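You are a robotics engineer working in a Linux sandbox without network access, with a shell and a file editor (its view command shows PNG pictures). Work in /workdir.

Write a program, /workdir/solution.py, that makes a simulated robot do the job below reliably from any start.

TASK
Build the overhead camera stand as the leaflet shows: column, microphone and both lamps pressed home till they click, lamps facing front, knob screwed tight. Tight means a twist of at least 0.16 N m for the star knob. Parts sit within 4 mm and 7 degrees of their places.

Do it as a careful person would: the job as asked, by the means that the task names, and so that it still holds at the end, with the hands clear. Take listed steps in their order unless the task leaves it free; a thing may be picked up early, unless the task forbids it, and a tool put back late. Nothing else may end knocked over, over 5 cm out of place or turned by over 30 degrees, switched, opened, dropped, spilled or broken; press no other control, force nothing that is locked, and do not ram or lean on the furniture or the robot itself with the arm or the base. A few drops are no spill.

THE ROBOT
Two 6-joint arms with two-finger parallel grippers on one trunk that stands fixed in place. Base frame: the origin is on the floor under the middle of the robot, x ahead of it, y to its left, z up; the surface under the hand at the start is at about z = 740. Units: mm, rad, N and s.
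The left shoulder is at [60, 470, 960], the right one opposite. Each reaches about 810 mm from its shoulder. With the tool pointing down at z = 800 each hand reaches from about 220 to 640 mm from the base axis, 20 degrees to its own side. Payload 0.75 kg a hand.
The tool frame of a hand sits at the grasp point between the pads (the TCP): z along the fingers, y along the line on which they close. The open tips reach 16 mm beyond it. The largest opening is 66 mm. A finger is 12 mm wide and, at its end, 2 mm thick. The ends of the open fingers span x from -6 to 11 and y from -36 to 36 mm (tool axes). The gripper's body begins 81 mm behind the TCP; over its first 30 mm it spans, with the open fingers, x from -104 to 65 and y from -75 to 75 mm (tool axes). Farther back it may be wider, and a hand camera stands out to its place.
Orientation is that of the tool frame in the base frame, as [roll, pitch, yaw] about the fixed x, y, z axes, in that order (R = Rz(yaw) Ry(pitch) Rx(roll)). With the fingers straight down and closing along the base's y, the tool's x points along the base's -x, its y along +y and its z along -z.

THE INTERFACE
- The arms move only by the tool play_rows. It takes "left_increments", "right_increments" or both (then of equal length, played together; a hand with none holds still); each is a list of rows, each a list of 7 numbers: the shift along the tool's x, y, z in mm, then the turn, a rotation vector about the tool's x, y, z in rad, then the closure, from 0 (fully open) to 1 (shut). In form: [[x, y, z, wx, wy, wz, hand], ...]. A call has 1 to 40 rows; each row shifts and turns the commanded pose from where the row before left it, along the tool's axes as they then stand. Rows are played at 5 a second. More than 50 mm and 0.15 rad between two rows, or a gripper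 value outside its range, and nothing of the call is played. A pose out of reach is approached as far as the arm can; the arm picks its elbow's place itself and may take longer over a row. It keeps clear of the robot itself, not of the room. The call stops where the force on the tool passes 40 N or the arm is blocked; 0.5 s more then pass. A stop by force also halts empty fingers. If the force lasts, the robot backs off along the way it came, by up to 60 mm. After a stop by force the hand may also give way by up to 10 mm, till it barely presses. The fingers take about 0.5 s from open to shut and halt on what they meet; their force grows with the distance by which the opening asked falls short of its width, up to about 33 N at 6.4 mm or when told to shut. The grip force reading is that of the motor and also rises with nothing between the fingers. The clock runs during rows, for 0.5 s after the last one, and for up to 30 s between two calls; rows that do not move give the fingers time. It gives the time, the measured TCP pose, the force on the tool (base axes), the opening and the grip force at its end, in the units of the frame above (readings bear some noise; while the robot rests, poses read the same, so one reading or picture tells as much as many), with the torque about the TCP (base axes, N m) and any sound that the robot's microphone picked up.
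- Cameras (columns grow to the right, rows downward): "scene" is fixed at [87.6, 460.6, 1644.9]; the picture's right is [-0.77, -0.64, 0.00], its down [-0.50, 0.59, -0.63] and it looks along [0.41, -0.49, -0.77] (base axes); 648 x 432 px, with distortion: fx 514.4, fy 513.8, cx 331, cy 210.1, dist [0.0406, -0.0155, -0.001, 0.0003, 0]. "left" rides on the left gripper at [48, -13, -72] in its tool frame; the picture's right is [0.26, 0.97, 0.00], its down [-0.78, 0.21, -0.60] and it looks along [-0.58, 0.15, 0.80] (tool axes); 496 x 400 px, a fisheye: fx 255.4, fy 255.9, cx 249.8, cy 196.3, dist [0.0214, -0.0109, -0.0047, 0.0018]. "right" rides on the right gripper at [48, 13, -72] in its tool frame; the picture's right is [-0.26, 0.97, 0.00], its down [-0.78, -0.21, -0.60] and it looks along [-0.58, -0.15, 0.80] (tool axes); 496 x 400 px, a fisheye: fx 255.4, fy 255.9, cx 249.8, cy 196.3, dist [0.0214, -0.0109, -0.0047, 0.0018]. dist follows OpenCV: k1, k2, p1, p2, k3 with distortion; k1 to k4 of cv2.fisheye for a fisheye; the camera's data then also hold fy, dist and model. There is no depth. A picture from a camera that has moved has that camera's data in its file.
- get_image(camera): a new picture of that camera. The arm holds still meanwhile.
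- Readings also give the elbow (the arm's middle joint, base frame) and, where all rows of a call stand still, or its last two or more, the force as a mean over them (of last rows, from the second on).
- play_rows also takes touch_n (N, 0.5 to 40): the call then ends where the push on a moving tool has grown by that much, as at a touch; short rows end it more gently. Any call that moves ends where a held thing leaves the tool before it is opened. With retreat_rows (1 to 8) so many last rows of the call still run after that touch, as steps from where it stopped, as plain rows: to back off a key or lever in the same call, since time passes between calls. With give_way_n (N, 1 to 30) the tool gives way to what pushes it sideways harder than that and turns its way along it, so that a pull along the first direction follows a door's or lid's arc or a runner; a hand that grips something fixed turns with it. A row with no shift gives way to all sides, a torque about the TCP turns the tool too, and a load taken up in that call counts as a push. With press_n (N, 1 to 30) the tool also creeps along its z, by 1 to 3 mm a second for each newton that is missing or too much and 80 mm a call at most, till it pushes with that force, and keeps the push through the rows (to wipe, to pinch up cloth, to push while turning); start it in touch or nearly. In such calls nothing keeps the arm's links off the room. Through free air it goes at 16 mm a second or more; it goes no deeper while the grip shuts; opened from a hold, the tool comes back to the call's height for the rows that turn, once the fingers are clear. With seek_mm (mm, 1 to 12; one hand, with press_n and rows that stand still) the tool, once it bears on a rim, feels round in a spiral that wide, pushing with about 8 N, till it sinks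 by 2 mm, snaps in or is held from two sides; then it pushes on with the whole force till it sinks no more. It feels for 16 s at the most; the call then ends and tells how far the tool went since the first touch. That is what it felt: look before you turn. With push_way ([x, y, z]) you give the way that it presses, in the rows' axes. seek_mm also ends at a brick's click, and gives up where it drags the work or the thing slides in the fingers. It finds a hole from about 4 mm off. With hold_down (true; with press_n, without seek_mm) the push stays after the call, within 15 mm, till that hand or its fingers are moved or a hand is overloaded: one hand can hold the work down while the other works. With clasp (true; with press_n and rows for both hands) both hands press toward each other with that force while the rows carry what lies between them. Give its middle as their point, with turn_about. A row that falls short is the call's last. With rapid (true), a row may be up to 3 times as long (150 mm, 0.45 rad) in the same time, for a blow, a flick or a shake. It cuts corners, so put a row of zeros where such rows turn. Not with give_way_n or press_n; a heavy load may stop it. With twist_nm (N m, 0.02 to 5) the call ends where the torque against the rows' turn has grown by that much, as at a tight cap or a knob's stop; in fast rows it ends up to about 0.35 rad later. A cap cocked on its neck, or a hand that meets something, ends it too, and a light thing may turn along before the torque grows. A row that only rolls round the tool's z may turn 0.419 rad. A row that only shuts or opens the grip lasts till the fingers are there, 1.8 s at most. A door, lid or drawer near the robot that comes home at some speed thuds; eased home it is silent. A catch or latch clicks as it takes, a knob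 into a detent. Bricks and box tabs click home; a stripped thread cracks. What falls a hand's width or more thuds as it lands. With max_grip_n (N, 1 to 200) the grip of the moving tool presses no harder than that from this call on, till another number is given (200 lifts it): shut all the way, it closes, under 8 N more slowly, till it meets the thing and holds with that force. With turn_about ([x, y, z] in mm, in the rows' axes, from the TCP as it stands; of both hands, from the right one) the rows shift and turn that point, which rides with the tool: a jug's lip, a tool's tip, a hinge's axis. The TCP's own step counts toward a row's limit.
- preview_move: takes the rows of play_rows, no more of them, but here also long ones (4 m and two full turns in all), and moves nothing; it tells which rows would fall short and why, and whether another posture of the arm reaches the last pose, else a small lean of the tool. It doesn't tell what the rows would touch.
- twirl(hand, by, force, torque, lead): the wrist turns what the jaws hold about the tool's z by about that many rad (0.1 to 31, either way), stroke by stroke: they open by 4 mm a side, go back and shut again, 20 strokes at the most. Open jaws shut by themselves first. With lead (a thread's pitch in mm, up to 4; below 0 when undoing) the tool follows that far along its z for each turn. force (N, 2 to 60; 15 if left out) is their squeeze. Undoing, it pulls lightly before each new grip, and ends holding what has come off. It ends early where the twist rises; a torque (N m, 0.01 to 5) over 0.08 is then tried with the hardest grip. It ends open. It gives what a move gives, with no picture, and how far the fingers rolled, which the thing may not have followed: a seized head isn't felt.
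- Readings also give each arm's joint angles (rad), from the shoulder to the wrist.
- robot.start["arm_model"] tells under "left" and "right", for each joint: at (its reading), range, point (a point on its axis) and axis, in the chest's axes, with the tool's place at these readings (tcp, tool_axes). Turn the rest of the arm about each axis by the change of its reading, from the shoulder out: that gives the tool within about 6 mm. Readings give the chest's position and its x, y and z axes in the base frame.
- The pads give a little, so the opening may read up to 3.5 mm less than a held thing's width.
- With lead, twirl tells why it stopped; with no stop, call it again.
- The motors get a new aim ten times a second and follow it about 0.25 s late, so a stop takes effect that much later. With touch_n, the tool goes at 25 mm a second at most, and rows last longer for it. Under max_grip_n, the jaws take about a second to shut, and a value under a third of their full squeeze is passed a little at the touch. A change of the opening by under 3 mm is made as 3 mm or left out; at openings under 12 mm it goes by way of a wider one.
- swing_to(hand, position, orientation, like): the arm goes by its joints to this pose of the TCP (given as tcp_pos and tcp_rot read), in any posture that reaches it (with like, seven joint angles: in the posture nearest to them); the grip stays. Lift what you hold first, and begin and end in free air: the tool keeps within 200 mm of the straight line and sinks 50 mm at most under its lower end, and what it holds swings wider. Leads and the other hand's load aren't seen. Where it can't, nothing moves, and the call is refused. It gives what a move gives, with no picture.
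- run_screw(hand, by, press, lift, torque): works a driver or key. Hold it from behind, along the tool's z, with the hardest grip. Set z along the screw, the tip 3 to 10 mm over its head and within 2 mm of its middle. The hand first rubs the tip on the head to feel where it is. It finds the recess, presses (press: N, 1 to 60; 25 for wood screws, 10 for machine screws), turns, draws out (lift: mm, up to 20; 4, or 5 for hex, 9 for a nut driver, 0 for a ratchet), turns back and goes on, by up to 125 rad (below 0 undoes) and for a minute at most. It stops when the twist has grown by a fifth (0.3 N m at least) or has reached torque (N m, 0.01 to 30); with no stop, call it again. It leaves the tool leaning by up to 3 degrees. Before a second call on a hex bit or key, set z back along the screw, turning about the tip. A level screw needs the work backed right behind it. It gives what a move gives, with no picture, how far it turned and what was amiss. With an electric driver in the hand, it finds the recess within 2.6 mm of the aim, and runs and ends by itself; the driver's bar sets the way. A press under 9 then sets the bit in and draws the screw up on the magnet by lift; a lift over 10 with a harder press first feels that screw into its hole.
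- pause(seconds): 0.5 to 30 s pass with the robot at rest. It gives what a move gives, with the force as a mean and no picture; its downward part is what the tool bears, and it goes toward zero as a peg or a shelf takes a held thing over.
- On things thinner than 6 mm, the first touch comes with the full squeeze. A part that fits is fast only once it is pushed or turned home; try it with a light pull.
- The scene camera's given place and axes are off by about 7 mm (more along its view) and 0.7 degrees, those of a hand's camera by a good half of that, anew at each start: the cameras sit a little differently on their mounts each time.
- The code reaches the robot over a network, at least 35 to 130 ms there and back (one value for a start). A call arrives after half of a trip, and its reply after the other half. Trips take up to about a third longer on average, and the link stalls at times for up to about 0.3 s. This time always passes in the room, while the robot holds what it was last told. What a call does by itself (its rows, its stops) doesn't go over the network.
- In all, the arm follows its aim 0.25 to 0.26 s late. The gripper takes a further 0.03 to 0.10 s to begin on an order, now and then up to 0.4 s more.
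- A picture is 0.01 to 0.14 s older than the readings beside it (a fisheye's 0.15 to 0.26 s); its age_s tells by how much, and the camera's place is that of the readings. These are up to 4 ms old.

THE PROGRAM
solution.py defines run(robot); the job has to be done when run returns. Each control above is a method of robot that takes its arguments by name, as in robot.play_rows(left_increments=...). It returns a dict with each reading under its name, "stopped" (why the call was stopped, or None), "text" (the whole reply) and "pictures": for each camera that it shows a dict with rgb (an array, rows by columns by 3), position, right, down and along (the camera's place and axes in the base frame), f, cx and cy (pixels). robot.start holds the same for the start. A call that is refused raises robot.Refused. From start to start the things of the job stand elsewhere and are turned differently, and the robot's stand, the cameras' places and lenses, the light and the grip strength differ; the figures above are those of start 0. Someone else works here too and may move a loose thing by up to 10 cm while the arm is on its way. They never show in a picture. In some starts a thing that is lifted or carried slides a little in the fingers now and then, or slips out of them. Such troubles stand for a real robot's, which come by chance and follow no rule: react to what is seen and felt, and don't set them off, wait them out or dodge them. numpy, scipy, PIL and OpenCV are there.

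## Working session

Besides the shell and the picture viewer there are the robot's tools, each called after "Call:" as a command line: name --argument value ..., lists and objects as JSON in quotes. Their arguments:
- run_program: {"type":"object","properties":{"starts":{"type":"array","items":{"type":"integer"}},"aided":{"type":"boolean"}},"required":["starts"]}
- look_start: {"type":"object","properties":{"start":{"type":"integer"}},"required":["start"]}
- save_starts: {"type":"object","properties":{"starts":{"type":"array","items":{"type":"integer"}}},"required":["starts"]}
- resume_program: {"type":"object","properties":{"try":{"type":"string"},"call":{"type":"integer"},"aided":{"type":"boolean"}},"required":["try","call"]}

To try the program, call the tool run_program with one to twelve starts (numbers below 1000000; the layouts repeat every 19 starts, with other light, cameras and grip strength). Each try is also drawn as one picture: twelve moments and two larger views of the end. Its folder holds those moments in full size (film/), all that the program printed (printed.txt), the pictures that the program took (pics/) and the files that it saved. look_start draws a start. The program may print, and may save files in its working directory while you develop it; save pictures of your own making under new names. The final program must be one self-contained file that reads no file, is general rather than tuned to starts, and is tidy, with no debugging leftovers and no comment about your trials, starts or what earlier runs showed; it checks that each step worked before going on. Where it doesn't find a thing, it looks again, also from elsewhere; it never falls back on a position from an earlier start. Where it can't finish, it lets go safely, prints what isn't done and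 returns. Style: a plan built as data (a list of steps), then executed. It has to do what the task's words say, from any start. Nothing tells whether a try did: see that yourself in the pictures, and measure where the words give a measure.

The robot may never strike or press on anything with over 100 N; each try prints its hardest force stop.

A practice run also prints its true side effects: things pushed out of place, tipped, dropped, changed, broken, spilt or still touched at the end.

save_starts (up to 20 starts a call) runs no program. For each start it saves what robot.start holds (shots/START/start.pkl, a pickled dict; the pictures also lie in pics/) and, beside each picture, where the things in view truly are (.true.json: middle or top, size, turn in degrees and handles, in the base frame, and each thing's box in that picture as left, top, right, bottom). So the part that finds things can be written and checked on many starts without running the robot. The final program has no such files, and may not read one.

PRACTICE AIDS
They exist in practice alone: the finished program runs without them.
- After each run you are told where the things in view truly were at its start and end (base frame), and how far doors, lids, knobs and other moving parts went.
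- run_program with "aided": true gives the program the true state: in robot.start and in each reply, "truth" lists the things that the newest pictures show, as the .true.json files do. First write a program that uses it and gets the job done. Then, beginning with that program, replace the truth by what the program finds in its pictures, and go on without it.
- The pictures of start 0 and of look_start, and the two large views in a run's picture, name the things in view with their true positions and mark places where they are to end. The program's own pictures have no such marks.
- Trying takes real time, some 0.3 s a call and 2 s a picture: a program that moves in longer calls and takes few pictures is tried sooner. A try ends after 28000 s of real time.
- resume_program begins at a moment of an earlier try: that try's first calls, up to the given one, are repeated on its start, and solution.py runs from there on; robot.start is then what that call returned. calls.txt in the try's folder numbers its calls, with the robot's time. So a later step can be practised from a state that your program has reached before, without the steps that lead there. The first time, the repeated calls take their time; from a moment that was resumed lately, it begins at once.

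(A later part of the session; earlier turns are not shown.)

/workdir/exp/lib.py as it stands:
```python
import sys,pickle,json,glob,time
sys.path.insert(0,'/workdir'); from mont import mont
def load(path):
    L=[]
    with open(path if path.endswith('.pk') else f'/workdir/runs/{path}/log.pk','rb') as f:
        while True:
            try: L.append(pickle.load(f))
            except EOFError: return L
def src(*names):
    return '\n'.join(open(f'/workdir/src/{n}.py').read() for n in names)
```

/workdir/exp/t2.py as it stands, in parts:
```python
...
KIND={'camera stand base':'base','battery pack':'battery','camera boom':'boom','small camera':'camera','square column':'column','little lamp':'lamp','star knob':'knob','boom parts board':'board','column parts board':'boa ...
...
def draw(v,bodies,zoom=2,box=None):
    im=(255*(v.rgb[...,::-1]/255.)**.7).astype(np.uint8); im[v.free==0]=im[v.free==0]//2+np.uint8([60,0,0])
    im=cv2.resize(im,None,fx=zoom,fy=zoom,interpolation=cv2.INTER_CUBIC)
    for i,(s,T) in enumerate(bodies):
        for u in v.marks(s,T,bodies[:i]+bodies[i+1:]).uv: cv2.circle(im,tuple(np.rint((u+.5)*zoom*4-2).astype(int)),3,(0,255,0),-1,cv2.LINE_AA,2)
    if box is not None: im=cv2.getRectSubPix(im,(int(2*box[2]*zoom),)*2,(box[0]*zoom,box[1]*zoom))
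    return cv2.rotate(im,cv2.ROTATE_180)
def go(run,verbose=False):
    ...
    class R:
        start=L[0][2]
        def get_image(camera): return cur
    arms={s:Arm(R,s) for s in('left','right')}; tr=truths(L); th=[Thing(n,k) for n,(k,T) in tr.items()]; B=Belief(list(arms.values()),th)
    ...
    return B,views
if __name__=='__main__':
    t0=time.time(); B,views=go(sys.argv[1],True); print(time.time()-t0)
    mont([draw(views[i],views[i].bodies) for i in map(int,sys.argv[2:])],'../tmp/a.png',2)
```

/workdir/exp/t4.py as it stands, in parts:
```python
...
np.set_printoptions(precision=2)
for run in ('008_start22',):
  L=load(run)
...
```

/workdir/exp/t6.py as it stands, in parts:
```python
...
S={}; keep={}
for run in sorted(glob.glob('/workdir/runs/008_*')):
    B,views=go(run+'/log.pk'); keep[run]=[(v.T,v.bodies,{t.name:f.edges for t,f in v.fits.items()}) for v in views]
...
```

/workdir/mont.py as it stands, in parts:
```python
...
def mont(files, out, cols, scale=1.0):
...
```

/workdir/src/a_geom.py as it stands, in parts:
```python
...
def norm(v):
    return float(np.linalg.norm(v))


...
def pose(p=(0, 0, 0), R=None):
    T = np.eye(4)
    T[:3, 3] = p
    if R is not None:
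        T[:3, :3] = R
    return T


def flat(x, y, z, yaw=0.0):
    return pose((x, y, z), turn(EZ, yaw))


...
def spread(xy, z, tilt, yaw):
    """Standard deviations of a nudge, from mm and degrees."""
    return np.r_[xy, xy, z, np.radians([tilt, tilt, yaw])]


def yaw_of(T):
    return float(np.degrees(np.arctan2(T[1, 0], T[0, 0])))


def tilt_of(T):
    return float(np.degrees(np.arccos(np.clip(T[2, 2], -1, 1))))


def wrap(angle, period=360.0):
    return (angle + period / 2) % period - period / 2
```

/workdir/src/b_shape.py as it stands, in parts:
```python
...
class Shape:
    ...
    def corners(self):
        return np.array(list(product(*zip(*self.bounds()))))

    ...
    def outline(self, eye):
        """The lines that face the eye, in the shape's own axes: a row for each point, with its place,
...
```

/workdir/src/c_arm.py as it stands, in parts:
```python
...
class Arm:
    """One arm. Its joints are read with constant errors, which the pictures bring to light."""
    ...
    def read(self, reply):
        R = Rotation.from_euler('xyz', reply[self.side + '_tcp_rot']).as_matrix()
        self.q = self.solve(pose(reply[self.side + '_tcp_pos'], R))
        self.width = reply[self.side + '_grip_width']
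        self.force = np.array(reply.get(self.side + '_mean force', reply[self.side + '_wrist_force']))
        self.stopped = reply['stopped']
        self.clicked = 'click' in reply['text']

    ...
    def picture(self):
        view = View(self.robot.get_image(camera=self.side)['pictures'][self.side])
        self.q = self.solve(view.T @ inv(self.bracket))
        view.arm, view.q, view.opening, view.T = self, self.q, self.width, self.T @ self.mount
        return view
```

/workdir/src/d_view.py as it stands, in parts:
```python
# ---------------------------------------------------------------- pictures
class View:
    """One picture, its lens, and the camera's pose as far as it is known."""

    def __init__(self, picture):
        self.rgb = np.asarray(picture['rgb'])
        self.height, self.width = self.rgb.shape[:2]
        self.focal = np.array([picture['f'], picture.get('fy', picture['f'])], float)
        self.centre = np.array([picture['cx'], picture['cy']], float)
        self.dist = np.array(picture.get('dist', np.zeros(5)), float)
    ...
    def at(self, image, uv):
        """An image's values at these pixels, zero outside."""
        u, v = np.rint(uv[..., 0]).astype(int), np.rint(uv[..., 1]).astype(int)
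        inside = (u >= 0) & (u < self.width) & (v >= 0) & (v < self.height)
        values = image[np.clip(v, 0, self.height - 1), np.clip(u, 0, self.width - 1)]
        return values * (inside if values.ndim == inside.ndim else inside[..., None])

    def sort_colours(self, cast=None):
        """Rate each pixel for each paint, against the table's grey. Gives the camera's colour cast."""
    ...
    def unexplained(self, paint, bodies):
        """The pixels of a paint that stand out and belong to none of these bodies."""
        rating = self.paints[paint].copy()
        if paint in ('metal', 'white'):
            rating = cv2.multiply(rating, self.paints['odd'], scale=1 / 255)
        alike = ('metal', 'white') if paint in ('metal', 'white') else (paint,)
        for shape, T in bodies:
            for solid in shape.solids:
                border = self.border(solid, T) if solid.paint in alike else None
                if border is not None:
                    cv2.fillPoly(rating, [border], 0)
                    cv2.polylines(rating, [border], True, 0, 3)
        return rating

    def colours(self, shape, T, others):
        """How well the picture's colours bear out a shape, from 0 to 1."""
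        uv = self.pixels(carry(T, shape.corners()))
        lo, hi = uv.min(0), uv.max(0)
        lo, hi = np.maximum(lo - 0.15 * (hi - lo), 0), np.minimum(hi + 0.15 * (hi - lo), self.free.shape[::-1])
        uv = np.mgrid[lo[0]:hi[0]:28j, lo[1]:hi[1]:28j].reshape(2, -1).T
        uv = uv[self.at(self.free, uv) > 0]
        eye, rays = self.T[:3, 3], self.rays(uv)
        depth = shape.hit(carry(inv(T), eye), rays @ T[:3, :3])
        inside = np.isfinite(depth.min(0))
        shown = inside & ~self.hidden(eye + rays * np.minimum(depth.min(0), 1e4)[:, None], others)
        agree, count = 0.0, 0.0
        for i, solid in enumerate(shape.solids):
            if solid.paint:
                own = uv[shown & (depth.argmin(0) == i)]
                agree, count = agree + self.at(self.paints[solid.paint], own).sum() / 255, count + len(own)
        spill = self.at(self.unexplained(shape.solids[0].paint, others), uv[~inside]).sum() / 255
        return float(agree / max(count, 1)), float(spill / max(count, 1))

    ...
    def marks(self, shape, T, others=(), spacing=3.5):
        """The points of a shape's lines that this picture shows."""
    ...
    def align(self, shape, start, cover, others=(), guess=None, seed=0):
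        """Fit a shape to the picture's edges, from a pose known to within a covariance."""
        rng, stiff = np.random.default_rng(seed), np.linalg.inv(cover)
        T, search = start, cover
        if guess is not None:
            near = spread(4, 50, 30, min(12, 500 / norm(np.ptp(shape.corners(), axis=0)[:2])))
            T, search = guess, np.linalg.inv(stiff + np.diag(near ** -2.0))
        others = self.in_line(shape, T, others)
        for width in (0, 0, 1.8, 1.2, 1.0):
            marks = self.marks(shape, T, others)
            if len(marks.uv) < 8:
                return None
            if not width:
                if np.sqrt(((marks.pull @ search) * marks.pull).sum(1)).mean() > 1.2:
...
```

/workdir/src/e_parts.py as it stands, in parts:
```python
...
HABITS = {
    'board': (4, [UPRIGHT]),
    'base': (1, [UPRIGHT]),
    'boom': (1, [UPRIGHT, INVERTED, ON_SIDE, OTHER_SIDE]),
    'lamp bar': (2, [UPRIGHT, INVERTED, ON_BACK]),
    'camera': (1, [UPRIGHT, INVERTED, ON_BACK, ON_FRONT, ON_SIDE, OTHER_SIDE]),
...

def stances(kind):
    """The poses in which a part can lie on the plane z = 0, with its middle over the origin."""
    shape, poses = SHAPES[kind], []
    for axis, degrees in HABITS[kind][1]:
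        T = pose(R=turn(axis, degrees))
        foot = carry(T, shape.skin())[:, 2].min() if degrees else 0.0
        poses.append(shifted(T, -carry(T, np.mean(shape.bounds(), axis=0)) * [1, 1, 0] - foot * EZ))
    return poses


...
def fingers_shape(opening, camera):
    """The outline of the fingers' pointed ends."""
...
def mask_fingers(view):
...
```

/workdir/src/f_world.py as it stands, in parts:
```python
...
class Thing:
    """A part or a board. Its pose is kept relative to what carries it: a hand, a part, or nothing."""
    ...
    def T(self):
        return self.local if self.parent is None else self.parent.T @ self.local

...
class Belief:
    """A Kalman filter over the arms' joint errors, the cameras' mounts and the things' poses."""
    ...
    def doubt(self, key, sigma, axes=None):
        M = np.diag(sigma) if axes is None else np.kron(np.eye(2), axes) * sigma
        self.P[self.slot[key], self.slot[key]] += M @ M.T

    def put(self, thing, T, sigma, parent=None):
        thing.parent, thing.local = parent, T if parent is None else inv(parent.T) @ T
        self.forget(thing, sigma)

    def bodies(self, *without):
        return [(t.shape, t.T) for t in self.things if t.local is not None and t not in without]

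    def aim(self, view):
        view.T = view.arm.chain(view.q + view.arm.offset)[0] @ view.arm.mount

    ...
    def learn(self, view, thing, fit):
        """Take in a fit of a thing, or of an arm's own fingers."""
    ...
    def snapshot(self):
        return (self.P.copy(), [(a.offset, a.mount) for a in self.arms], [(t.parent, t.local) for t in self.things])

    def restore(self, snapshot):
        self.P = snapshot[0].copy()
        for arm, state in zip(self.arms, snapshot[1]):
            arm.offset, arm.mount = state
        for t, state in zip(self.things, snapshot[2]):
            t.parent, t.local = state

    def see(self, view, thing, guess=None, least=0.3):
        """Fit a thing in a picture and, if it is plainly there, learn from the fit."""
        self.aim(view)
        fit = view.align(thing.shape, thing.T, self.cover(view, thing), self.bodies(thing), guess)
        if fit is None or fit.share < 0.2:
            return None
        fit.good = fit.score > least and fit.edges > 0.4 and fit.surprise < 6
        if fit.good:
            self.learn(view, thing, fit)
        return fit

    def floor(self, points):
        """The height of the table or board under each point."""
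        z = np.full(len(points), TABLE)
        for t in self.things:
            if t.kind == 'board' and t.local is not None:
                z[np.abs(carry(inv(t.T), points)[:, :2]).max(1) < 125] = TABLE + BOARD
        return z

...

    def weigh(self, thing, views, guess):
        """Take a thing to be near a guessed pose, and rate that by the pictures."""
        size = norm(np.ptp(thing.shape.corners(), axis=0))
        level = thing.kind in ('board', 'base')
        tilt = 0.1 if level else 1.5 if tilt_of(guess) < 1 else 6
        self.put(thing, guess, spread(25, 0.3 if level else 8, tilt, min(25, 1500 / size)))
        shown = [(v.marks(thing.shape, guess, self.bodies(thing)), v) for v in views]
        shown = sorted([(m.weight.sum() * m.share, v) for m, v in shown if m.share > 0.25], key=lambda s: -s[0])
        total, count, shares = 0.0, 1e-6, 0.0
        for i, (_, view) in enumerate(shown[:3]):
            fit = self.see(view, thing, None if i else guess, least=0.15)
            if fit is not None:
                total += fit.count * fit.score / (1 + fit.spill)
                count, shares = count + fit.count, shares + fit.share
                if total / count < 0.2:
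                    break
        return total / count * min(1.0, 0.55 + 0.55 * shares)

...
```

View /workdir/tmp/a.png

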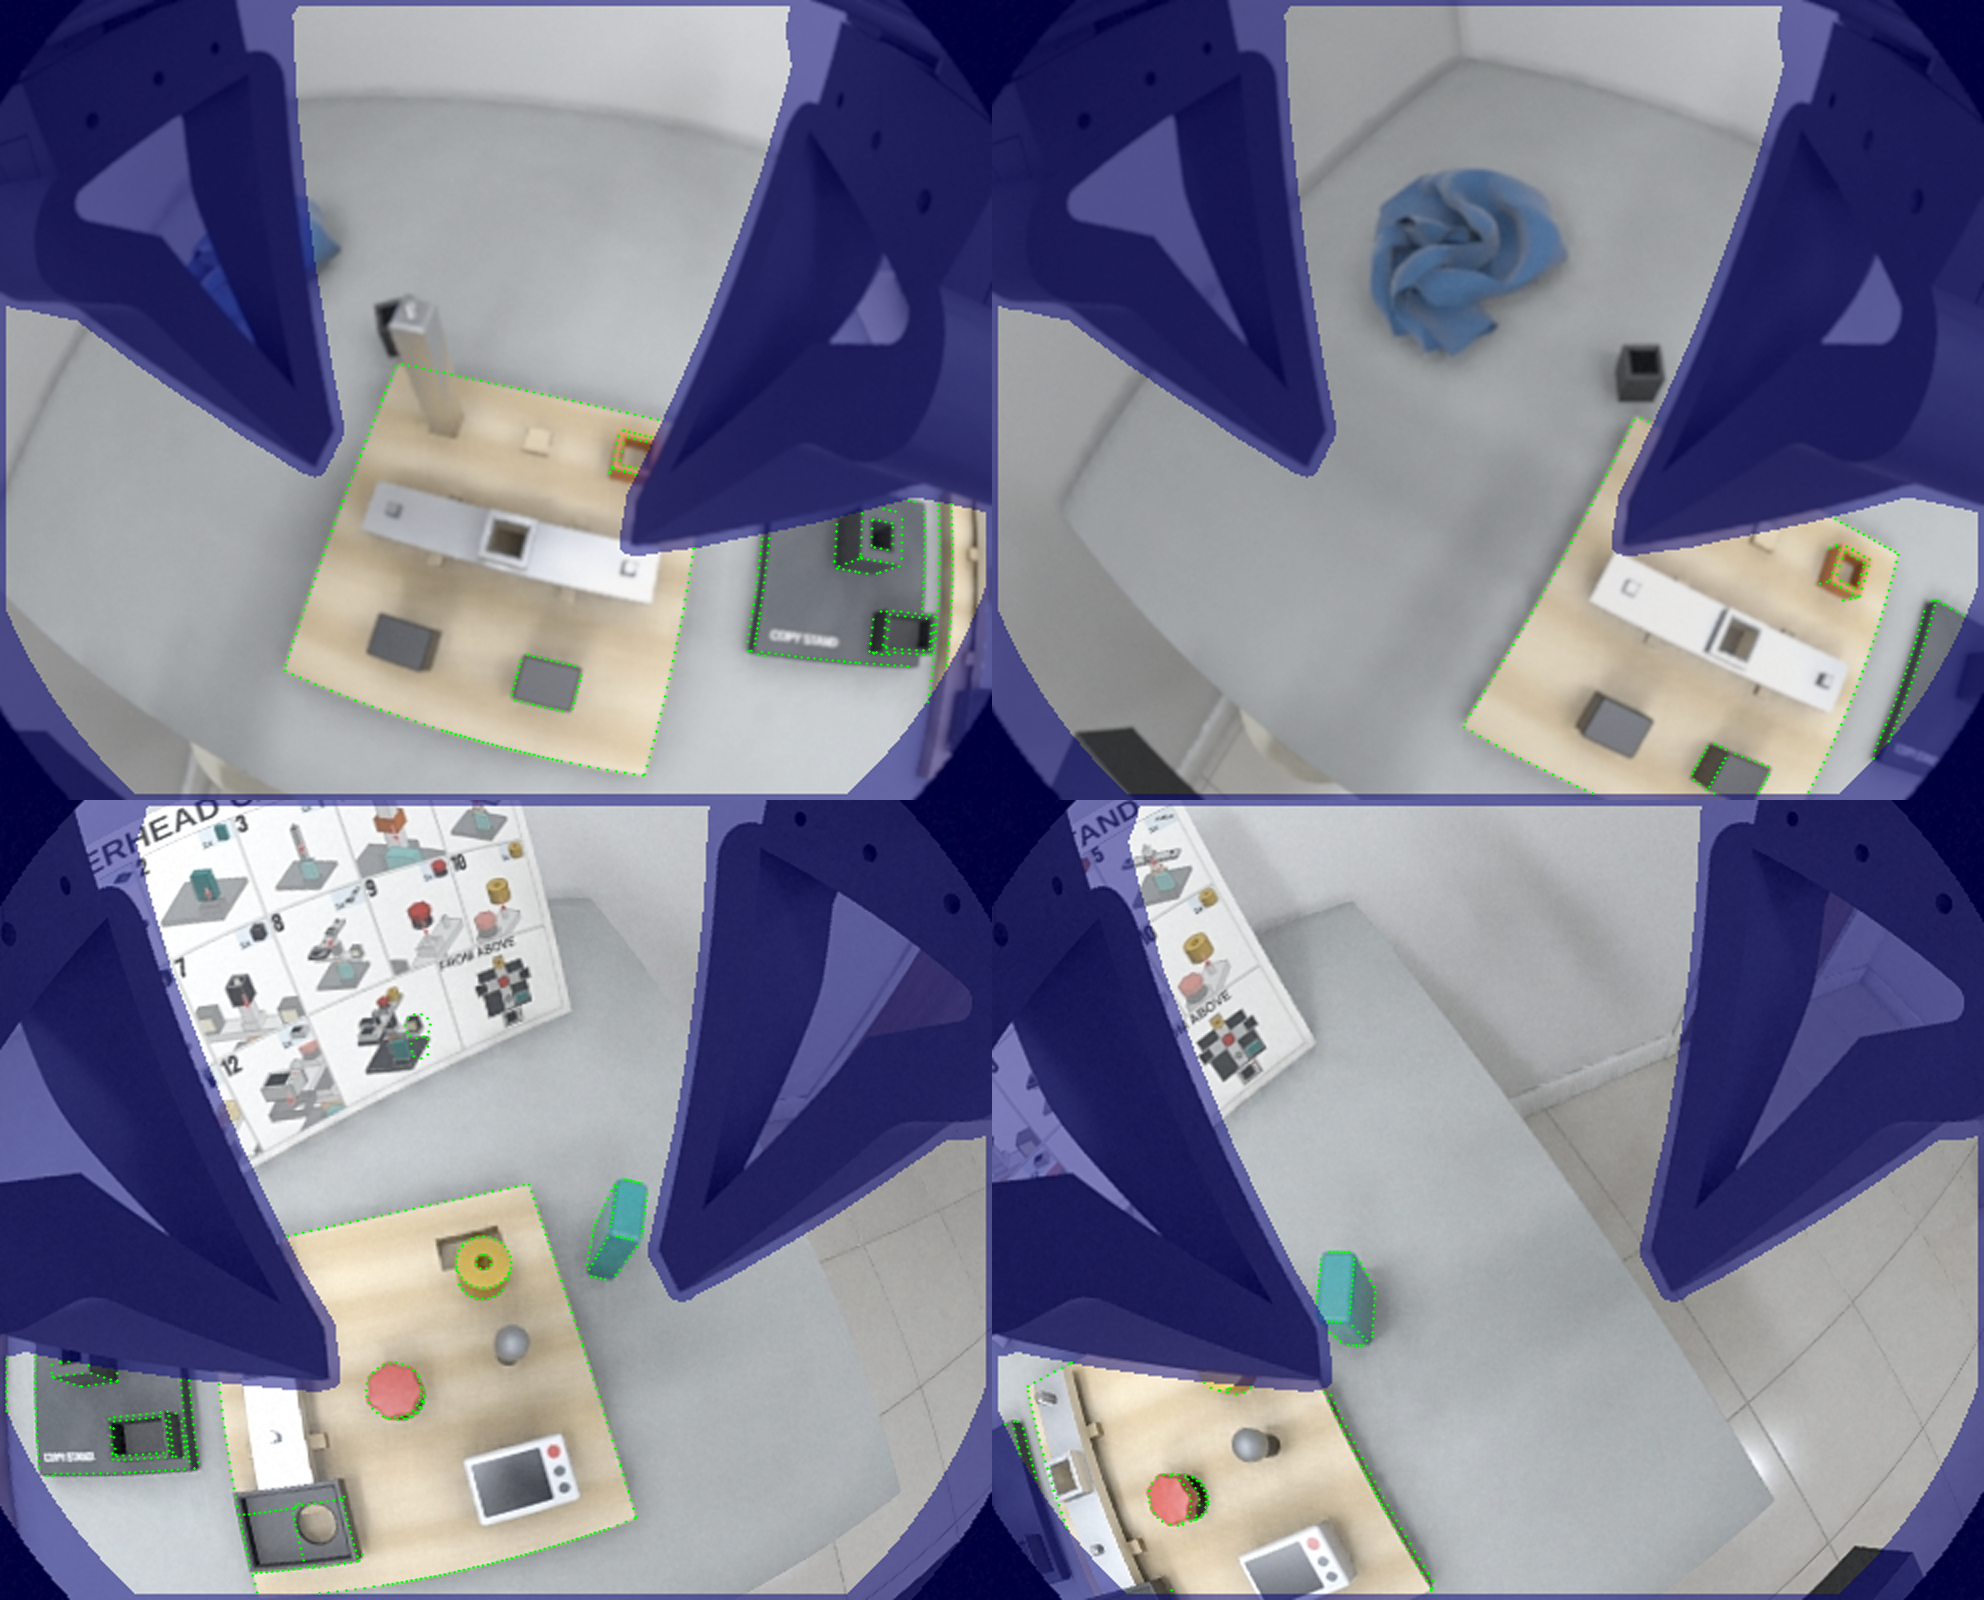

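```bash
cd /workdir
python3 - <<'E'
import re
p='/workdir/src/e_parts.py'; s=open(p).read()
s=s.replace('''

def stances(kind):''','''
# The parts in the order in which they are looked for: kind, board, and the nest that the board has for it.
NESTS = {
    'boom': ('boom', 'right', (-80, 36, 26)),
    'lamp bar': ('lamp bar', 'left', (0, 5, 26)),
    'camera': ('camera', 'right', (60, -75, 18)),
    'column': ('column', 'left', (-70, 85, 4)),
    'left lamp': ('lamp', 'left', (-45, -75, 18)),
    'right lamp': ('lamp', 'left', (45, -75, 18)),
    'battery': ('battery', 'right', (70, 85, 4)),
    'knob': ('knob', 'right', (0, -5, 18)),
    'counterweight': ('counterweight', 'right', (0, 85, 18)),
    'short spacer': ('short spacer', 'left', (70, 85, 18)),
    'long spacer': ('long spacer', 'left', (0, 85, 18)),
    'microphone': ('microphone', 'right', (75, 5, 18)),
}


def stances(kind):''')
open(p,'w').write(s)
p='/workdir/src/f_world.py'; s=open(p).read()
a=s.index('    def see('); b=s.index('    def floor(')
s=s[:a]+'''    def fit(self, view, thing, guess=None):
        """The best fit of a thing in a picture; the less is known, the more tries it gets."""
        self.aim(view)
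        cover, others, best = self.cover(view, thing), self.bodies(thing), None
        for seed in range(1 + int(min(np.sqrt(np.trace(cover[:3, :3])) / 6, 3))):
            fit = view.align(thing.shape, thing.T, cover, others, guess if seed < 2 or best is None else best.T, seed)
            if fit is not None and fit.share > 0.2 and (best is None or fit.score > best.score):
                best = fit
            if best is not None and (best.edges > 0.85 or best.agree < 0.25):
                break
        return best

    def see(self, view, thing, guess=None, least=0.3):
        """Fit a thing in a picture and, if it is plainly there, learn from the fit."""
        fit = self.fit(view, thing, guess)
        if fit is not None:
            fit.good = fit.score > least and fit.edges > 0.4 and fit.surprise < 6
            if fit.good:
                self.learn(view, thing, fit)
        return fit

'''+s[b:]
a=s.index('    def weigh(')
s=s[:a]+'''    def weigh(self, thing, views, guess, parent=None):
        """Take a thing to be near a guessed pose, or in a place on its parent, and rate that by the pictures."""
        size = norm(np.ptp(thing.shape.corners(), axis=0))
        level = thing.kind in ('board', 'base')
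        tilt = 0.1 if level else 1.5 if tilt_of(guess) < 1 else 6
        loose = spread(25, 0.3 if level else 8, tilt, min(25, 1500 / size))
        self.put(thing, guess, spread(1.5, 0.7, 0.7, 2) if parent else loose, parent)
        shown = [(v.marks(thing.shape, guess, self.bodies(thing)), v) for v in views]
        shown = sorted([(m.weight.sum() * m.share, v) for m, v in shown if m.share > 0.25], key=lambda s: -s[0])
        total, count, shares = 0.0, 1e-6, 0.0
        for i, (_, view) in enumerate(shown[:3]):
            fit = self.see(view, thing, None if i or parent else guess, least=0.15)
            if fit is not None:
                total += fit.count * fit.score / (1 + fit.spill)
                count, shares = count + fit.count, shares + fit.share
                if total / count < 0.2:
                    break
        return total / count * min(1.0, 0.55 + 0.55 * shares)

    def choose(self, thing, views, guesses, least, parent=None):
        """Settle on the best of some guesses, if the pictures bear it out. Tells whether they do."""
        thing.parent, thing.local = None, None
        before, best, after = self.snapshot(), 0.0, None
        for guess in guesses:
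            score = self.weigh(thing, views, guess, parent) - 0.03 * (tilt_of(guess) > 10)
            if score > best:
                best, after = score, self.snapshot()
            self.restore(before)
            if best > 0.68:
                break
        thing.score = best
        if best > least:
            self.restore(after)
        return best > least

    def find(self, thing, views, centre, radius):
        """Search the pictures for a thing near a place. Tells whether it was found."""
        thing.parent, thing.local = None, None
        guesses = [g for lying in (False, True) for g in self.guesses(thing, views, centre, radius, lying, 5 + 7 * lying)]
        return self.choose(thing, views, guesses, 0.33)
'''
open(p,'w').write(s)
E
cat > exp/t7.py <<'E'
from t2 import *
def tru(L):
    D={}
    for n,k,o in L:
        for t in o.get('truth',[]):
            if t['name'] in KIND: D[t['name'],round(t['centre'][1]/60) if 'lamp' in t['name'] else 0]=(KIND[t['name']] or t['name'],t)
    return list(D.values())
def survey(run,verbose=True,use=(1,0,2,8,7,9)):
    L=load(run)
    class R:
        start=L[0][2]
        def get_image(camera): return cur
    arms={s:Arm(R,s) for s in('left','right')}; boards={s:Thing(s,'board') for s in arms}; th=[Thing('base')]+[Thing(n,k[0]) for n,k in NESTS.items()]; B=Belief(list(arms.values()),[*boards.values(),*th]); base=th[0]
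    V={'left':[],'right':[]}
    for name,k,cur in L[1:]:
        if name!='get_image':
            for a in arms.values(): a.read(cur)
        elif k['camera']!='scene': V[k['camera']].append(arms[k['camera']].picture())
    t0=time.time(); views=[]; out=''
    for s,a in arms.items():
        cast=None; vs=[V[s][i] for i in(1,0,2)]
        a.q=vs[0].q; best=None
        for seed in range(6):
            v=vs[seed%3]; a.q=v.q; B.aim(v); f=v.align(fingers_shape(66,a.mount),a.T,B.cover(v,a),seed=seed)
            if best is None or f.edges>best[1].edges: best=v,f
            if f.edges>.95: break
        a.q=best[0].q; B.learn(best[0],a,best[1]); out+=f'\n {s} fing {seed} {best[1].edges:.2f} '
        for v in vs:
            B.aim(v); mask_fingers(v); cast=v.sort_colours(cast); B.doubt(a,np.full(6,.0012)); views.append(v); out+='| '
            for t in (boards[s],base,boards['left' if s=='right' else 'right']):
                if t.local is None:
                    if t is base and v is vs[2]: B.find(t,vs,(500,0),250); out+=f'base found {t.score:.2f} '
                    if t is boards[s]:
                        if B.find(t,[v],(480,a.outward*270),220): t.local=t.local@flat(0,0,0,90*round((-90-yaw_of(t.T))/90))
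                        out+=f'board found {t.score:.2f} '
                    continue
                if v.marks(t.shape,t.T).share<.3: continue
                f=B.see(v,t,least=.45)
                if f is None or not f.good:
                    for g in B.guesses(t,[v],t.T[:2,3],70,count=1):
                        g=g@flat(0,0,0,90*round(wrap(yaw_of(t.T)-yaw_of(g))/90)); f=B.see(v,t,g); out+='re '
                if f: out+=f'{t.name} {f.edges:.2f}*{f.agree:.2f}/{f.surprise:.0f} '
    for t in th[1:]:
        b=boards[NESTS[t.name][1]]; t.nest=B.choose(t,views,[b.T@pose(NESTS[t.name][2])],.4,b); t.ns=t.score
    for t in th[1:]:
        if t.local is None: B.find(t,views,boards[NESTS[t.name][1]].T[:2,3],215)
    if verbose: print(out)
    out=''; T=tru(L)
    for t in th:
        ns='' if t is base or t.nest else f'({t.ns:.2f})'
        if t.local is None: out+=f' [{t.name[:7]}{ns} MISSING {t.score:.2f}]'; continue
        c=[x for k,x in T if k==t.kind]; x=min(c,key=lambda x:norm(x['centre']-t.middle)); e=t.middle-x['centre']; fold=HABITS[t.kind][0]
        dy=wrap(yaw_of(t.T)-x['yaw'],360/fold) if fold and x['tilt']<5 else 0; dt=abs(wrap(tilt_of(t.T),180))-x['tilt']
        bad=norm(e)>9 or abs(dy)>6 or abs(dt)>10
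        out+=f' [{t.name[:7]}{ns} {t.score:.2f} BAD {e} {dy:.0f} {dt:.0f}]' if bad else f' {t.name[:4]}{ns} {t.score:.2f}/{norm(e):.0f}'
    print(run,f'{time.time()-t0:.0f}s',out)
    return B,views
if __name__=='__main__':
    if len(sys.argv)>1:
        B,views=survey('008_start'+sys.argv[1]); mont([(B.aim(views[i]),draw(views[i],B.bodies(),1.5))[1] for i in map(int,sys.argv[2:])],'../tmp/a.png',2)
    else:
        for r in sorted(glob.glob('/workdir/runs/008_*')): survey(r.split('/')[-1])
E
cd exp && python3 t7.py
```

```text
 left fing 0 0.98 | board found 0.72 | left 0.93*0.75/0 | left 0.91*0.81/1 base found 0.60 
 right fing 1 0.99 | board found 0.63 base 0.85*0.90/2 | right 0.89*0.72/2 base 0.65*0.97/1 | right 0.92*0.68/0 base 0.69*0.94/0 left 0.66*0.72/0 
008_start0 13s  base 0.60/2 [boom(0.25) MISSING 0.28] lamp(0.34) 0.34/3 [camera(0.33) MISSING 0.16] [column(0.17) MISSING 0.21] left 0.75/3 righ 0.80/2 [battery(0.00) 0.44 BAD [ 1.8 -9.6  2. ] 47 0] knob 0.70/2 coun(0.00) 0.69/3 shor 0.55/4 long 0.60/3 micr 0.50/2

 left fing 0 0.98 | board found 0.65 | left 0.97*0.83/1 | left 0.93*0.84/1 base found 0.60 
 right fing 0 0.98 | board found 0.66 base 0.66*0.92/2 | right 0.89*0.70/1 | right 0.92*0.74/1 base 0.74*0.96/1 left 0.78*0.71/1 
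008_start10 14s  base 0.60/7 [boom(0.27) MISSING 0.29] [lamp ba(0.28) MISSING 0.28] [camera(0.34) MISSING 0.19] [column(0.27) MISSING 0.23] left 0.63/6 righ 0.66/6 batt(0.00) 0.82/8 knob 0.72/7 coun(0.00) 0.62/9 shor 0.56/6 long 0.57/7 [microph(0.06) MISSING 0.19]

 left fing 0 0.99 | board found 0.73 | left 0.92*0.76/2 | left 0.88*0.75/1 base found 0.62 
 right fing 0 0.99 | board found 0.44 base 0.49*0.93/2 | re right 0.09*0.67/3 | re right 0.00*0.62/3 re base 0.24*0.99/8 
008_start17 17s  [base 0.62 BAD [15.9 10.9 -0.1] 1 0] [boom(0.06) MISSING 0.24] [lamp ba(0.36) 0.35 BAD [7.1 9.7 0.3] 2 1] [camera(0.06) MISSING 0.21] [column(0.25) MISSING 0.11] [left la 0.73 BAD [ 5.9  7.7 -0.2] 2 0] [right l 0.79 BAD [ 7.9  7.3 -0.1] 2 0] [battery(0.33) 0.34 BAD [11.3 -7.1 28.5] -9 2] [knob(0.16) 0.41 BAD [16.1 -4.9  6.7] 0 0] [counter(0.17) 0.55 BAD [16.8 -6.7 13.3] 0 1] [short s 0.66 BAD [ 8.7 13.1 -0. ] 2 1] [long sp 0.52 BAD [ 6.4 11.9 -0.3] 3 1] [microph(0.10) MISSING 0.18]

 left fing 0 0.97 | board found 0.39 | left 0.77*0.76/4 | re left 0.20*0.62/2 base found 0.41 
 right fing 0 0.98 | board found 0.69 base 0.66*0.97/3 | right 0.91*0.73/1 | right 0.96*0.65/2 base 0.59*0.93/2 re left 0.28*0.62/0 
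008_start18 14s  [base 0.41 BAD [-16.6  23.9  -0.1] 1 0] [boom(0.24) MISSING 0.20] [lamp ba(0.18) MISSING 0.13] [camera(0.38) MISSING 0.17] [column(0.05) MISSING 0.20] [left la(0.08) 0.37 BAD [137.8 -31.3   4. ] -89 1] [right l(0.07) 0.53 BAD [-22.   10.6  14.5] -179 1] [battery(0.00) 0.74 BAD [ 6.3 18.4  0.9] 0 -1] [knob 0.74 BAD [-3.  22.  -0.1] 0 0] [counter(0.00) 0.85 BAD [ 2.1 25.2 -0.5] 0 0] [short s(0.00) MISSING 0.30] [long sp(0.18) MISSING 0.26] [microph 0.62 BAD [ 1.3 22.6 -0.1] 0 0]

 left fing 0 0.99 | board found 0.72 | left 0.96*0.74/1 | left 0.93*0.79/1 base found 0.61 
 right fing 0 0.98 | board found 0.70 base 0.68*0.93/1 | right 0.89*0.72/1 | right 0.94*0.66/1 base 0.77*0.95/1 left 0.88*0.84/1 
008_start22 10s  base 0.61/4 [boom(0.31) MISSING 0.31] [lamp ba(0.33) MISSING 0.33] [camera(0.39) MISSING 0.20] [column(0.19) MISSING 0.17] left 0.65/5 righ 0.75/4 batt(0.00) 0.79/5 knob 0.76/4 coun(0.00) 0.80/5 shor 0.58/5 [long sp(0.00) MISSING 0.26] micr 0.63/4

 left fing 0 0.98 | board found 0.60 | left 0.87*0.74/1 | left 0.96*0.78/1 base found 0.52 
 right fing 1 0.99 | board found 0.65 base 0.67*0.96/3 | right 0.93*0.72/1 base 0.69*0.97/2 | right 0.84*0.62/1 base 0.77*0.96/2 left 0.78*0.72/2 
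008_start26 14s  base 0.52/4 [boom(0.28) MISSING 0.28] lamp(0.38) 0.38/4 [camera(0.33) MISSING 0.17] [column(0.26) MISSING 0.18] left 0.66/3 righ 0.70/4 batt 0.67/3 knob 0.72/3 coun(0.00) 0.75/2 shor 0.60/3 long 0.66/4 micr(0.02) 0.68/3

 left fing 0 0.97 | board found 0.65 | left 0.87*0.73/1 | left 0.93*0.77/1 base found 0.73 
 right fing 0 0.99 | board found 0.47 re base 0.37*0.96/4 re left 0.62*0.34/2 | re right 0.13*0.77/2 | re right 0.31*0.62/5 re base 0.34*0.95/4 left 0.68*0.86/3 
008_start28 15s  [base 0.73 BAD [16.  16.2 -0.1] 2 0] [boom(0.08) MISSING 0.26] [lamp ba 0.41 BAD [ 6.  16.   0.5] 2 0] [camera(0.06) MISSING 0.18] [column(0.23) MISSING 0.20] [left la 0.75 BAD [ 4.8 12.2  0.4] 3 0] [right l 0.69 BAD [ 7.6 13.1  0.1] 2 0] [battery(0.34) 0.42 BAD [ 21.5 -24.4  24.1] -3 2] [knob(0.22) MISSING 0.27] [counter(0.00) 0.71 BAD [  8.3 -17.7  19.8] 0 -1] [short s 0.46 BAD [ 7.1 19.5 -0.1] 3 0] [long sp 0.69 BAD [ 5.4 18.9 -0.4] 3 1] [microph(0.03) MISSING 0.15]

 left fing 0 0.98 | board found 0.63 | left 0.99*0.81/1 | left 0.93*0.83/0 base found 0.65 
 right fing 1 0.98 | board found 0.63 base 0.81*0.91/3 | right 0.91*0.67/2 base 0.62*0.98/1 | right 0.92*0.70/2 base 0.71*0.96/1 left 0.70*0.73/1 
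008_start33 13s  base 0.65/6 [boom(0.27) MISSING 0.28] [lamp ba(0.29) MISSING 0.28] [camera(0.31) MISSING 0.16] [column(0.27) 0.39 BAD [-344.8 -153.6   -1.7] 1 0] left 0.73/7 righ 0.70/7 batt(0.00) 0.69/7 knob 0.74/6 coun(0.16) 0.81/6 shor 0.56/7 long 0.61/7 [microph(0.05) MISSING 0.24]

 left fing 1 0.98 | board found 0.72 | | left 0.94*0.79/1 base found 0.60 
 right fing 0 0.96 | board found 0.60 base 0.70*0.94/1 left 0.94*0.85/2 | right 0.87*0.69/1 base 0.70*0.96/0 | right 0.78*0.66/1 base 0.72*0.94/1 left 0.69*0.73/0 
008_start4 15s  base 0.60/7 [boom(0.26) MISSING 0.25] lamp(0.39) 0.39/9 [camera(0.33) MISSING 0.17] [column(0.20) MISSING 0.17] left 0.69/8 righ 0.74/8 batt 0.69/7 knob 0.71/6 coun(0.00) 0.59/6 shor 0.55/8 long 0.49/8 micr(0.01) 0.52/6

 left fing 0 0.98 | board found 0.74 | left 0.98*0.76/1 | left 0.91*0.77/1 base found 0.68 
 right fing 0 0.99 | board found 0.43 re base 0.40*0.98/4 | re right 0.01*0.69/4 | re right 0.09*0.66/0 re base 0.32*1.00/11 
008_start8 12s  base 0.68/6 [boom(0.19) MISSING 0.27] lamp(0.35) 0.35/4 [camera(0.18) MISSING 0.17] [column(0.27) MISSING 0.18] left 0.71/4 righ 0.72/4 [battery(0.13) 0.37 BAD [  5.6 -20.8  25.4] -1 2] [knob(0.24) MISSING 0.26] [counter(0.00) 0.35 BAD [ -4.  -25.4   1.4] 0 -1] shor(0.00) 0.69/4 long 0.70/5 [microph(0.14) MISSING 0.17]
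```

```bash
cd /workdir/exp && cat > t8.py <<'E'
from t7 import *
ims=[]
for r,i in (('17',3),('8',3),('18',0),('28',3)):
    B,views=survey('008_start'+r,False); v=views[i]; b=B.things[i//3]
    b.parent,b.local=None,None
    ims.append(cv2.rotate(np.hstack([v.rgb[...,::-1],np.dstack([v.paints['wood'],v.paints['white'],v.paints['dark']])]),cv2.ROTATE_180))
mont(ims,'../tmp/a.png',2,.9)
B,views=survey('008_start22',False)
for t in B.things[3:]:
    if t.kind in('boom','lamp bar','camera','column','microphone'):
        b=B.things[NESTS[t.name][1]=='right']; B.put(t,b.T@pose(NESTS[t.name][2]),spread(1.5,.7,.7,2),b)
        print(t.name,[f'{f.edges:.2f} {f.agree:.2f} {f.spill:.2f} {f.share:.2f}' for v in views for f in [B.fit(v,t)] if f])
E
python3 t8.py | grep -v ^008
```

```text
boom ['0.65 0.75 2.93 0.35', '0.67 0.92 0.83 0.59', '0.80 0.81 1.02 0.61', '0.73 0.97 1.49 1.00']
lamp bar ['0.77 0.94 1.04 0.97', '0.80 0.97 1.32 0.97', '0.76 0.91 1.33 1.00']
camera ['0.93 0.96 1.21 1.00', '0.86 0.91 0.92 0.79', '0.88 0.92 1.20 1.00']
column ['0.67 0.62 0.75 0.92', '0.59 0.77 1.44 0.88', '0.56 0.76 1.33 0.29']
microphone ['0.69 0.89 0.20 1.00', '0.80 0.87 0.03 1.00', '0.85 0.90 0.05 1.00']
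```

View /workdir/tmp/a.png

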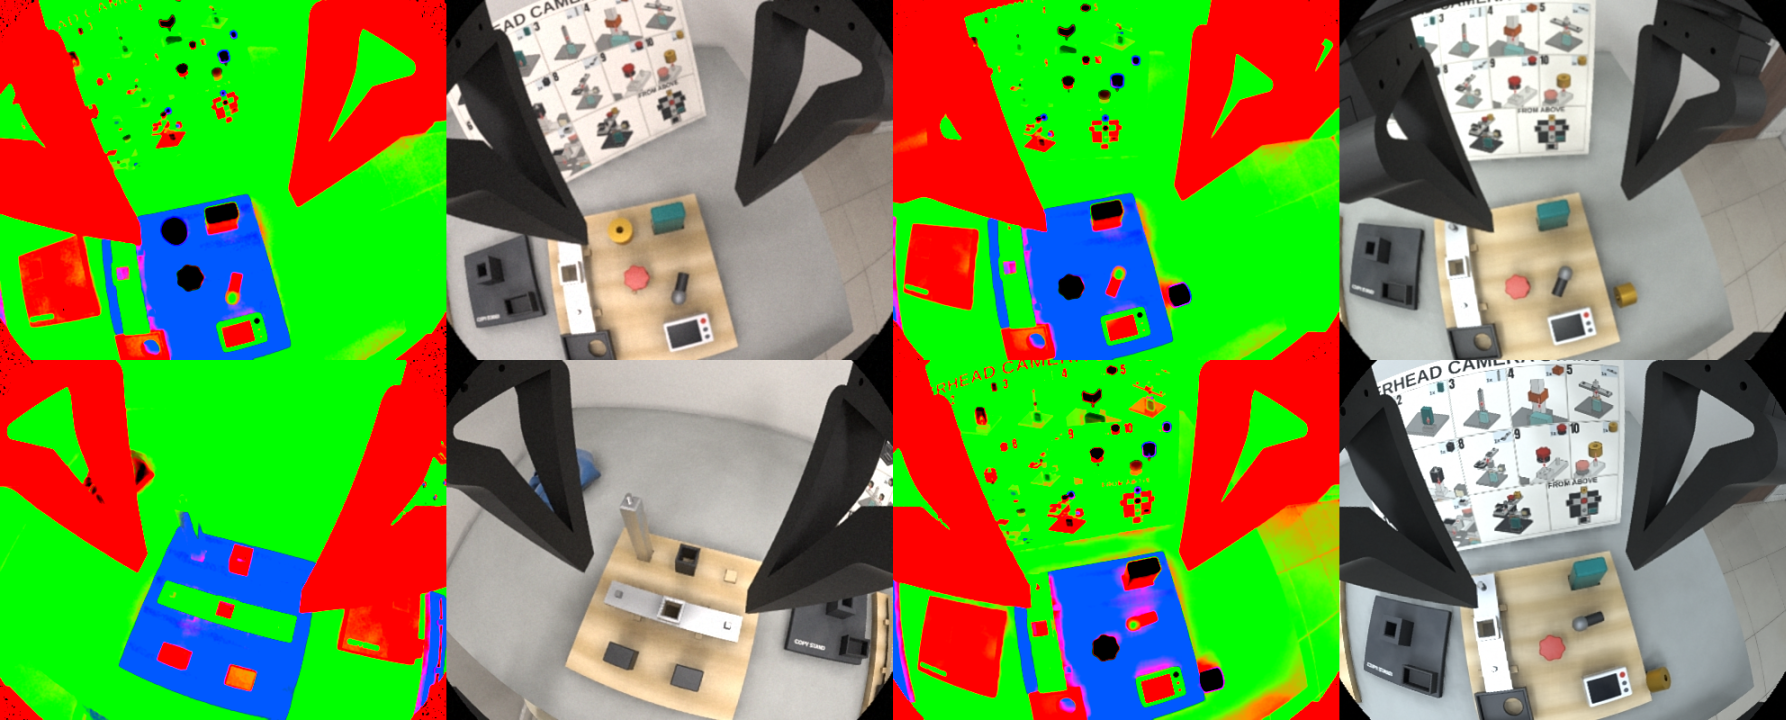

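```bash
cd /workdir && python3 - <<'E'
p='/workdir/src/d_view.py'; s=open(p).read()
s=s.replace('''        spill = self.at(self.unexplained(shape.solids[0].paint, others), uv[~inside]).sum() / 255
''','''        paint = shape.solids[0].paint
        spill = 0 if paint in GREYS else self.at(self.unexplained(paint, others), uv[~inside]).sum() / 255
''')
s=s.replace("if paint in ('metal', 'white'):","if paint in GREYS:").replace("alike = ('metal', 'white') if paint in ('metal', 'white') else (paint,)","alike = GREYS if paint in GREYS else (paint,)")
s=s.replace("class View:","GREYS = ('metal', 'white')\n\n\nclass View:")
s=s.replace('''            near = spread(4, 50, 30, min(12, 500 / norm(np.ptp(shape.corners(), axis=0)[:2])))''','''            size = norm(np.ptp(shape.corners(), axis=0)[:2])
            near = spread(3 + size / 40, 50, 30, min(12, 900 / size))''')
open(p,'w').write(s)
p='/workdir/src/f_world.py'; s=open(p).read()
s=s.replace('''        for seed in range(1 + int(min(np.sqrt(np.trace(cover[:3, :3])) / 6, 3))):
            fit = view.align(thing.shape, thing.T, cover, others, guess if seed < 2 or best is None else best.T, seed)
            if fit is not None and fit.share > 0.2 and (best is None or fit.score > best.score):
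                best = fit
            if best is not None and (best.edges > 0.85 or best.agree < 0.25):
                break
''','''        tries = 1 + int(min(np.sqrt(np.trace(cover[:3, :3])) / 5, 7 if thing.kind == 'board' else 2))
        for seed in range(tries):
            fit = view.align(thing.shape, thing.T, cover, others, best.T if best and seed % 2 else guess, seed)
            if fit and fit.share > 0.2 and (not best or fit.score / (1 + fit.spill) > best.score / (1 + best.spill)):
                best = fit
            if best and (best.edges > 0.85 or best.score < 0.15):
                break
''')
open(p,'w').write(s)
E
cd exp && python3 t7.py | grep -v '^$' | cut -c1-420
```

```text
 left fing 0 0.98 | board found 0.72 | left 0.94*0.75/0 | left 0.91*0.81/1 base found 0.59 
 right fing 1 0.99 | board found 0.63 base 0.84*0.91/3 | right 0.90*0.72/0 base 0.66*0.97/1 | right 0.92*0.68/1 base 0.69*0.94/1 left 0.66*0.71/0 
008_start0 5s  base 0.59/1 boom 0.53/2 lamp 0.70/2 came 0.61/2 colu 0.48/2 left 0.75/2 righ 0.80/2 [battery(0.00) 0.44 BAD [ 2.8 -8.2  2.2] 46 1] knob 0.66/1 coun(0.00) 0.68/2 shor 0.54/2 long 0.58/2 micr 0.50/1
 left fing 0 0.98 | board found 0.65 | left 0.97*0.83/1 | left 0.92*0.84/1 base found 0.60 
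 right fing 0 0.98 | board found 0.66 base 0.65*0.92/2 | right 0.90*0.70/1 | right 0.92*0.73/1 base 0.74*0.96/1 left 0.78*0.71/1 
008_start10 7s  base 0.60/7 boom 0.58/9 lamp 0.60/6 came 0.73/7 colu 0.54/6 left 0.63/6 righ 0.66/6 batt(0.00) 0.81/7 knob 0.71/7 coun(0.00) 0.62/9 shor 0.55/6 long 0.57/7 micr(0.05) 0.78/7
 left fing 0 0.99 | board found 0.73 | left 0.92*0.76/2 | left 0.88*0.75/1 base found 0.62 
 right fing 0 0.99 | board found 0.44 base 0.48*0.94/3 | re right 0.11*0.67/3 | re right 0.00*0.61/1 re base 0.24*0.99/8 
008_start17 9s  [base 0.62 BAD [17.6 12.8 -0.2] 1 0] [boom(0.17) 0.62 BAD [ 15.2   6.2 -13.6] 179 12] [lamp ba 0.74 BAD [ 7.4 11.4  0.4] 2 0] [camera(0.14) 0.45 BAD [-129.4   12.7   -7. ] 3 72] [column 0.48 BAD [ 4.7 13.9  0.3] 2 0] [left la 0.72 BAD [ 6.1  9.1 -0.1] 2 0] [right l 0.78 BAD [ 8.5  8.9 -0.1] 2 0] [battery(0.26) 0.36 BAD [ 23.2 -11.   23. ] 2 2] [knob(0.17) MISSING 0.26] [counter(0.17) 0.40 BAD [23.3 -2
 left fing 0 0.97 | board found 0.73 | left 0.98*0.76/2 | left 0.90*0.78/1 base found 0.60 
 right fing 0 0.98 | board found 0.69 base 0.67*0.94/1 | right 0.91*0.73/1 | right 0.96*0.65/1 base 0.75*0.92/1 left 0.69*0.78/1 
008_start18 4s  [base 0.60 BAD [ 9.6  2.8 -0.1] 0 0] [boom 0.62 BAD [ 9.9  3.2 -1.2] 0 1] lamp 0.74/8 [camera 0.80 BAD [10.8  2.7  0.2] 0 0] colu 0.52/8 left 0.75/8 righ 0.80/9 [battery(0.00) 0.74 BAD [10.9  1.9  0. ] 0 -1] [knob 0.74 BAD [10.4  2.9 -0.1] 0 0] [counter(0.00) 0.85 BAD [11.5  2.8 -0.6] 0 0] [short s(0.00) 0.61 BAD [ 8.8  2.9 -2.1] 1 1] long 0.68/8 [microph 0.64 BAD [11.1  2.7 -0.2] 0 0]
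 left fing 0 0.99 | board found 0.72 | left 0.96*0.74/1 | left 0.93*0.79/1 base found 0.61 
 right fing 0 0.98 | board found 0.70 base 0.70*0.93/1 | right 0.88*0.72/1 | right 0.94*0.66/1 base 0.77*0.95/1 left 0.87*0.84/1 
008_start22 4s  base 0.61/5 boom 0.67/6 lamp 0.73/5 came 0.83/5 colu 0.43/7 left 0.64/5 righ 0.74/5 batt(0.00) 0.78/6 knob 0.75/5 coun(0.00) 0.79/6 shor 0.59/6 long(0.00) 0.41/8 micr 0.63/5
 left fing 0 0.98 | board found 0.61 | left 0.87*0.74/1 | left 0.96*0.78/1 base found 0.52 
 right fing 1 0.99 | board found 0.65 base 0.61*0.97/2 left 0.94*0.81/2 | right 0.96*0.71/2 base 0.61*0.98/1 | right 0.87*0.63/0 base 0.73*0.97/2 left 0.82*0.74/1 
008_start26 4s  base 0.52/3 boom 0.67/3 lamp 0.76/3 came 0.73/2 colu 0.56/4 left 0.67/4 righ 0.70/4 batt 0.66/2 knob 0.71/2 coun(0.00) 0.74/2 shor 0.60/3 long 0.66/4 micr(0.02) 0.68/2
 left fing 0 0.97 | board found 0.64 | left 0.87*0.73/1 | left 0.93*0.76/1 base found 0.73 
 right fing 0 0.99 | board found 0.57 base 0.76*0.96/1 | right 0.91*0.75/2 | right 0.90*0.67/1 base 0.67*0.96/1 left 0.71*0.73/1 
008_start28 3s  base 0.73/3 boom 0.67/4 lamp 0.76/3 came 0.71/3 colu 0.45/3 left 0.75/3 righ 0.69/3 batt 0.61/3 knob 0.72/3 [counter(0.00) 0.43 BAD [ -6.5  -4.6 -11.5] 0 47] shor 0.64/3 long 0.70/3 micr(0.04) 0.57/3
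 left fing 0 0.98 | board found 0.67 | left 0.99*0.81/1 | left 0.94*0.83/0 base found 0.65 
 right fing 1 0.98 | board found 0.63 base 0.80*0.91/3 | right 0.91*0.67/1 base 0.65*0.98/1 | right 0.93*0.70/1 base 0.71*0.96/1 left 0.71*0.73/1 
008_start33 6s  base 0.65/7 boom 0.62/7 lamp 0.64/8 came 0.65/7 colu 0.55/9 left 0.73/8 righ 0.69/7 batt(0.00) 0.67/9 knob 0.73/7 coun(0.13) 0.82/8 shor 0.58/8 long 0.61/8 micr(0.05) 0.70/9
 left fing 1 0.98 | board found 0.72 | | left 0.93*0.79/1 base found 0.60 
 right fing 0 0.96 | board found 0.60 base 0.70*0.94/1 left 0.94*0.85/2 | right 0.87*0.68/1 base 0.71*0.96/1 | right 0.78*0.66/1 base 0.72*0.95/1 left 0.69*0.73/1 
008_start4 4s  base 0.60/7 boom 0.60/7 [lamp ba 0.73 BAD [-6.9  5.8 -0.2] -0 0] came 0.73/5 [column 0.44 BAD [-7.4  6.  -0.3] 0 0] left 0.68/8 righ 0.74/8 batt 0.69/7 knob 0.72/6 coun(0.00) 0.58/5 shor 0.53/9 long 0.49/9 micr(0.01) 0.53/5
 left fing 0 0.98 | board found 0.73 | left 0.98*0.76/2 | left 0.91*0.77/0 base found 0.68 
 right fing 0 0.99 | board found 0.42 re base 0.47*0.97/5 | re right 0.47*0.71/1 | re right 0.08*0.66/1 re base 0.29*1.00/7 
008_start8 15s  base 0.68/6 [boom(0.36) 0.54 BAD [  0.6  -0.8 -12.5] -179 4] lamp 0.77/4 [camera(0.22) 0.37 BAD [ 331.1 -103.2   -5.6] -132 84] colu 0.54/5 left 0.71/4 righ 0.72/5 [battery(0.19) MISSING 0.32] [knob(0.22) 0.34 BAD [ 8.1 -5.2  7.5] 0 0] [counter(0.00) 0.40 BAD [  2.7 -11.    6.8] 0 -0] shor(0.00) 0.69/4 long 0.70/5 [microph(0.06) MISSING 0.32]
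```

```bash
cd /workdir/exp && cat > t8.py <<'E'
from t7 import *
ims=[]
old=Belief.weigh
def w(self,t,views,g,parent=None):
    if t.name=='right':
        v=views[0]; self.aim(v); a=draw(v,[(t.shape,g)],1)
    s=old(self,t,views,g,parent)
    if t.name=='right': ims.append(a); ims.append(draw(v,[(t.shape,t.T)],1)); print(s,yaw_of(g),g[:3,3],v.arm.offset*1000)
    return s
Belief.weigh=w
for r in('17','8'): n=len(ims); survey('008_start'+r,False); del ims[n+4:]
mont(ims,'../tmp/a.png',4,.9)
E
python3 t8.py | grep -v ^008
```

```text
0.43983537143245 85.0 [ 439. -227.  740.] [ -2.7 -52.6 -26.7   4.9   2.8   6. ]
0.10211776991683447 59.99999999999999 [ 451. -267.  740.] [0. 0. 0. 0. 0. 0.]
0.15108534945544672 10.0 [ 431. -283.  740.] [0. 0. 0. 0. 0. 0.]
0.30647901056520155 85.0 [ 471. -227.  740.] [-4.5 -6.8  3.4  7.4 15.4 11. ]
0.42422429110839444 5.0 [ 355. -235.  740.] [ 12.3  -7.1   3.9   2.1  22.3 -18.1]
0.421217446964719 85.0 [ 431. -211.  740.] [ -0.9 -27.  -17.2  -5.  -19.3   7.1]
0.18939027477546394 70.0 [ 447. -243.  740.] [0. 0. 0. 0. 0. 0.]
0.38691398994247994 5.0 [ 351. -219.  740.] [ 13.   -0.9   6.3   0.1  17.3 -15.4]
0.10625404173878328 59.99999999999999 [ 451. -251.  740.] [0. 0. 0. 0. 0. 0.]
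0.28853192513023446 10.0 [ 431. -271.  740.] [ 23.4 -62.  -22.3 -22.8  42.5 -23. ]
```

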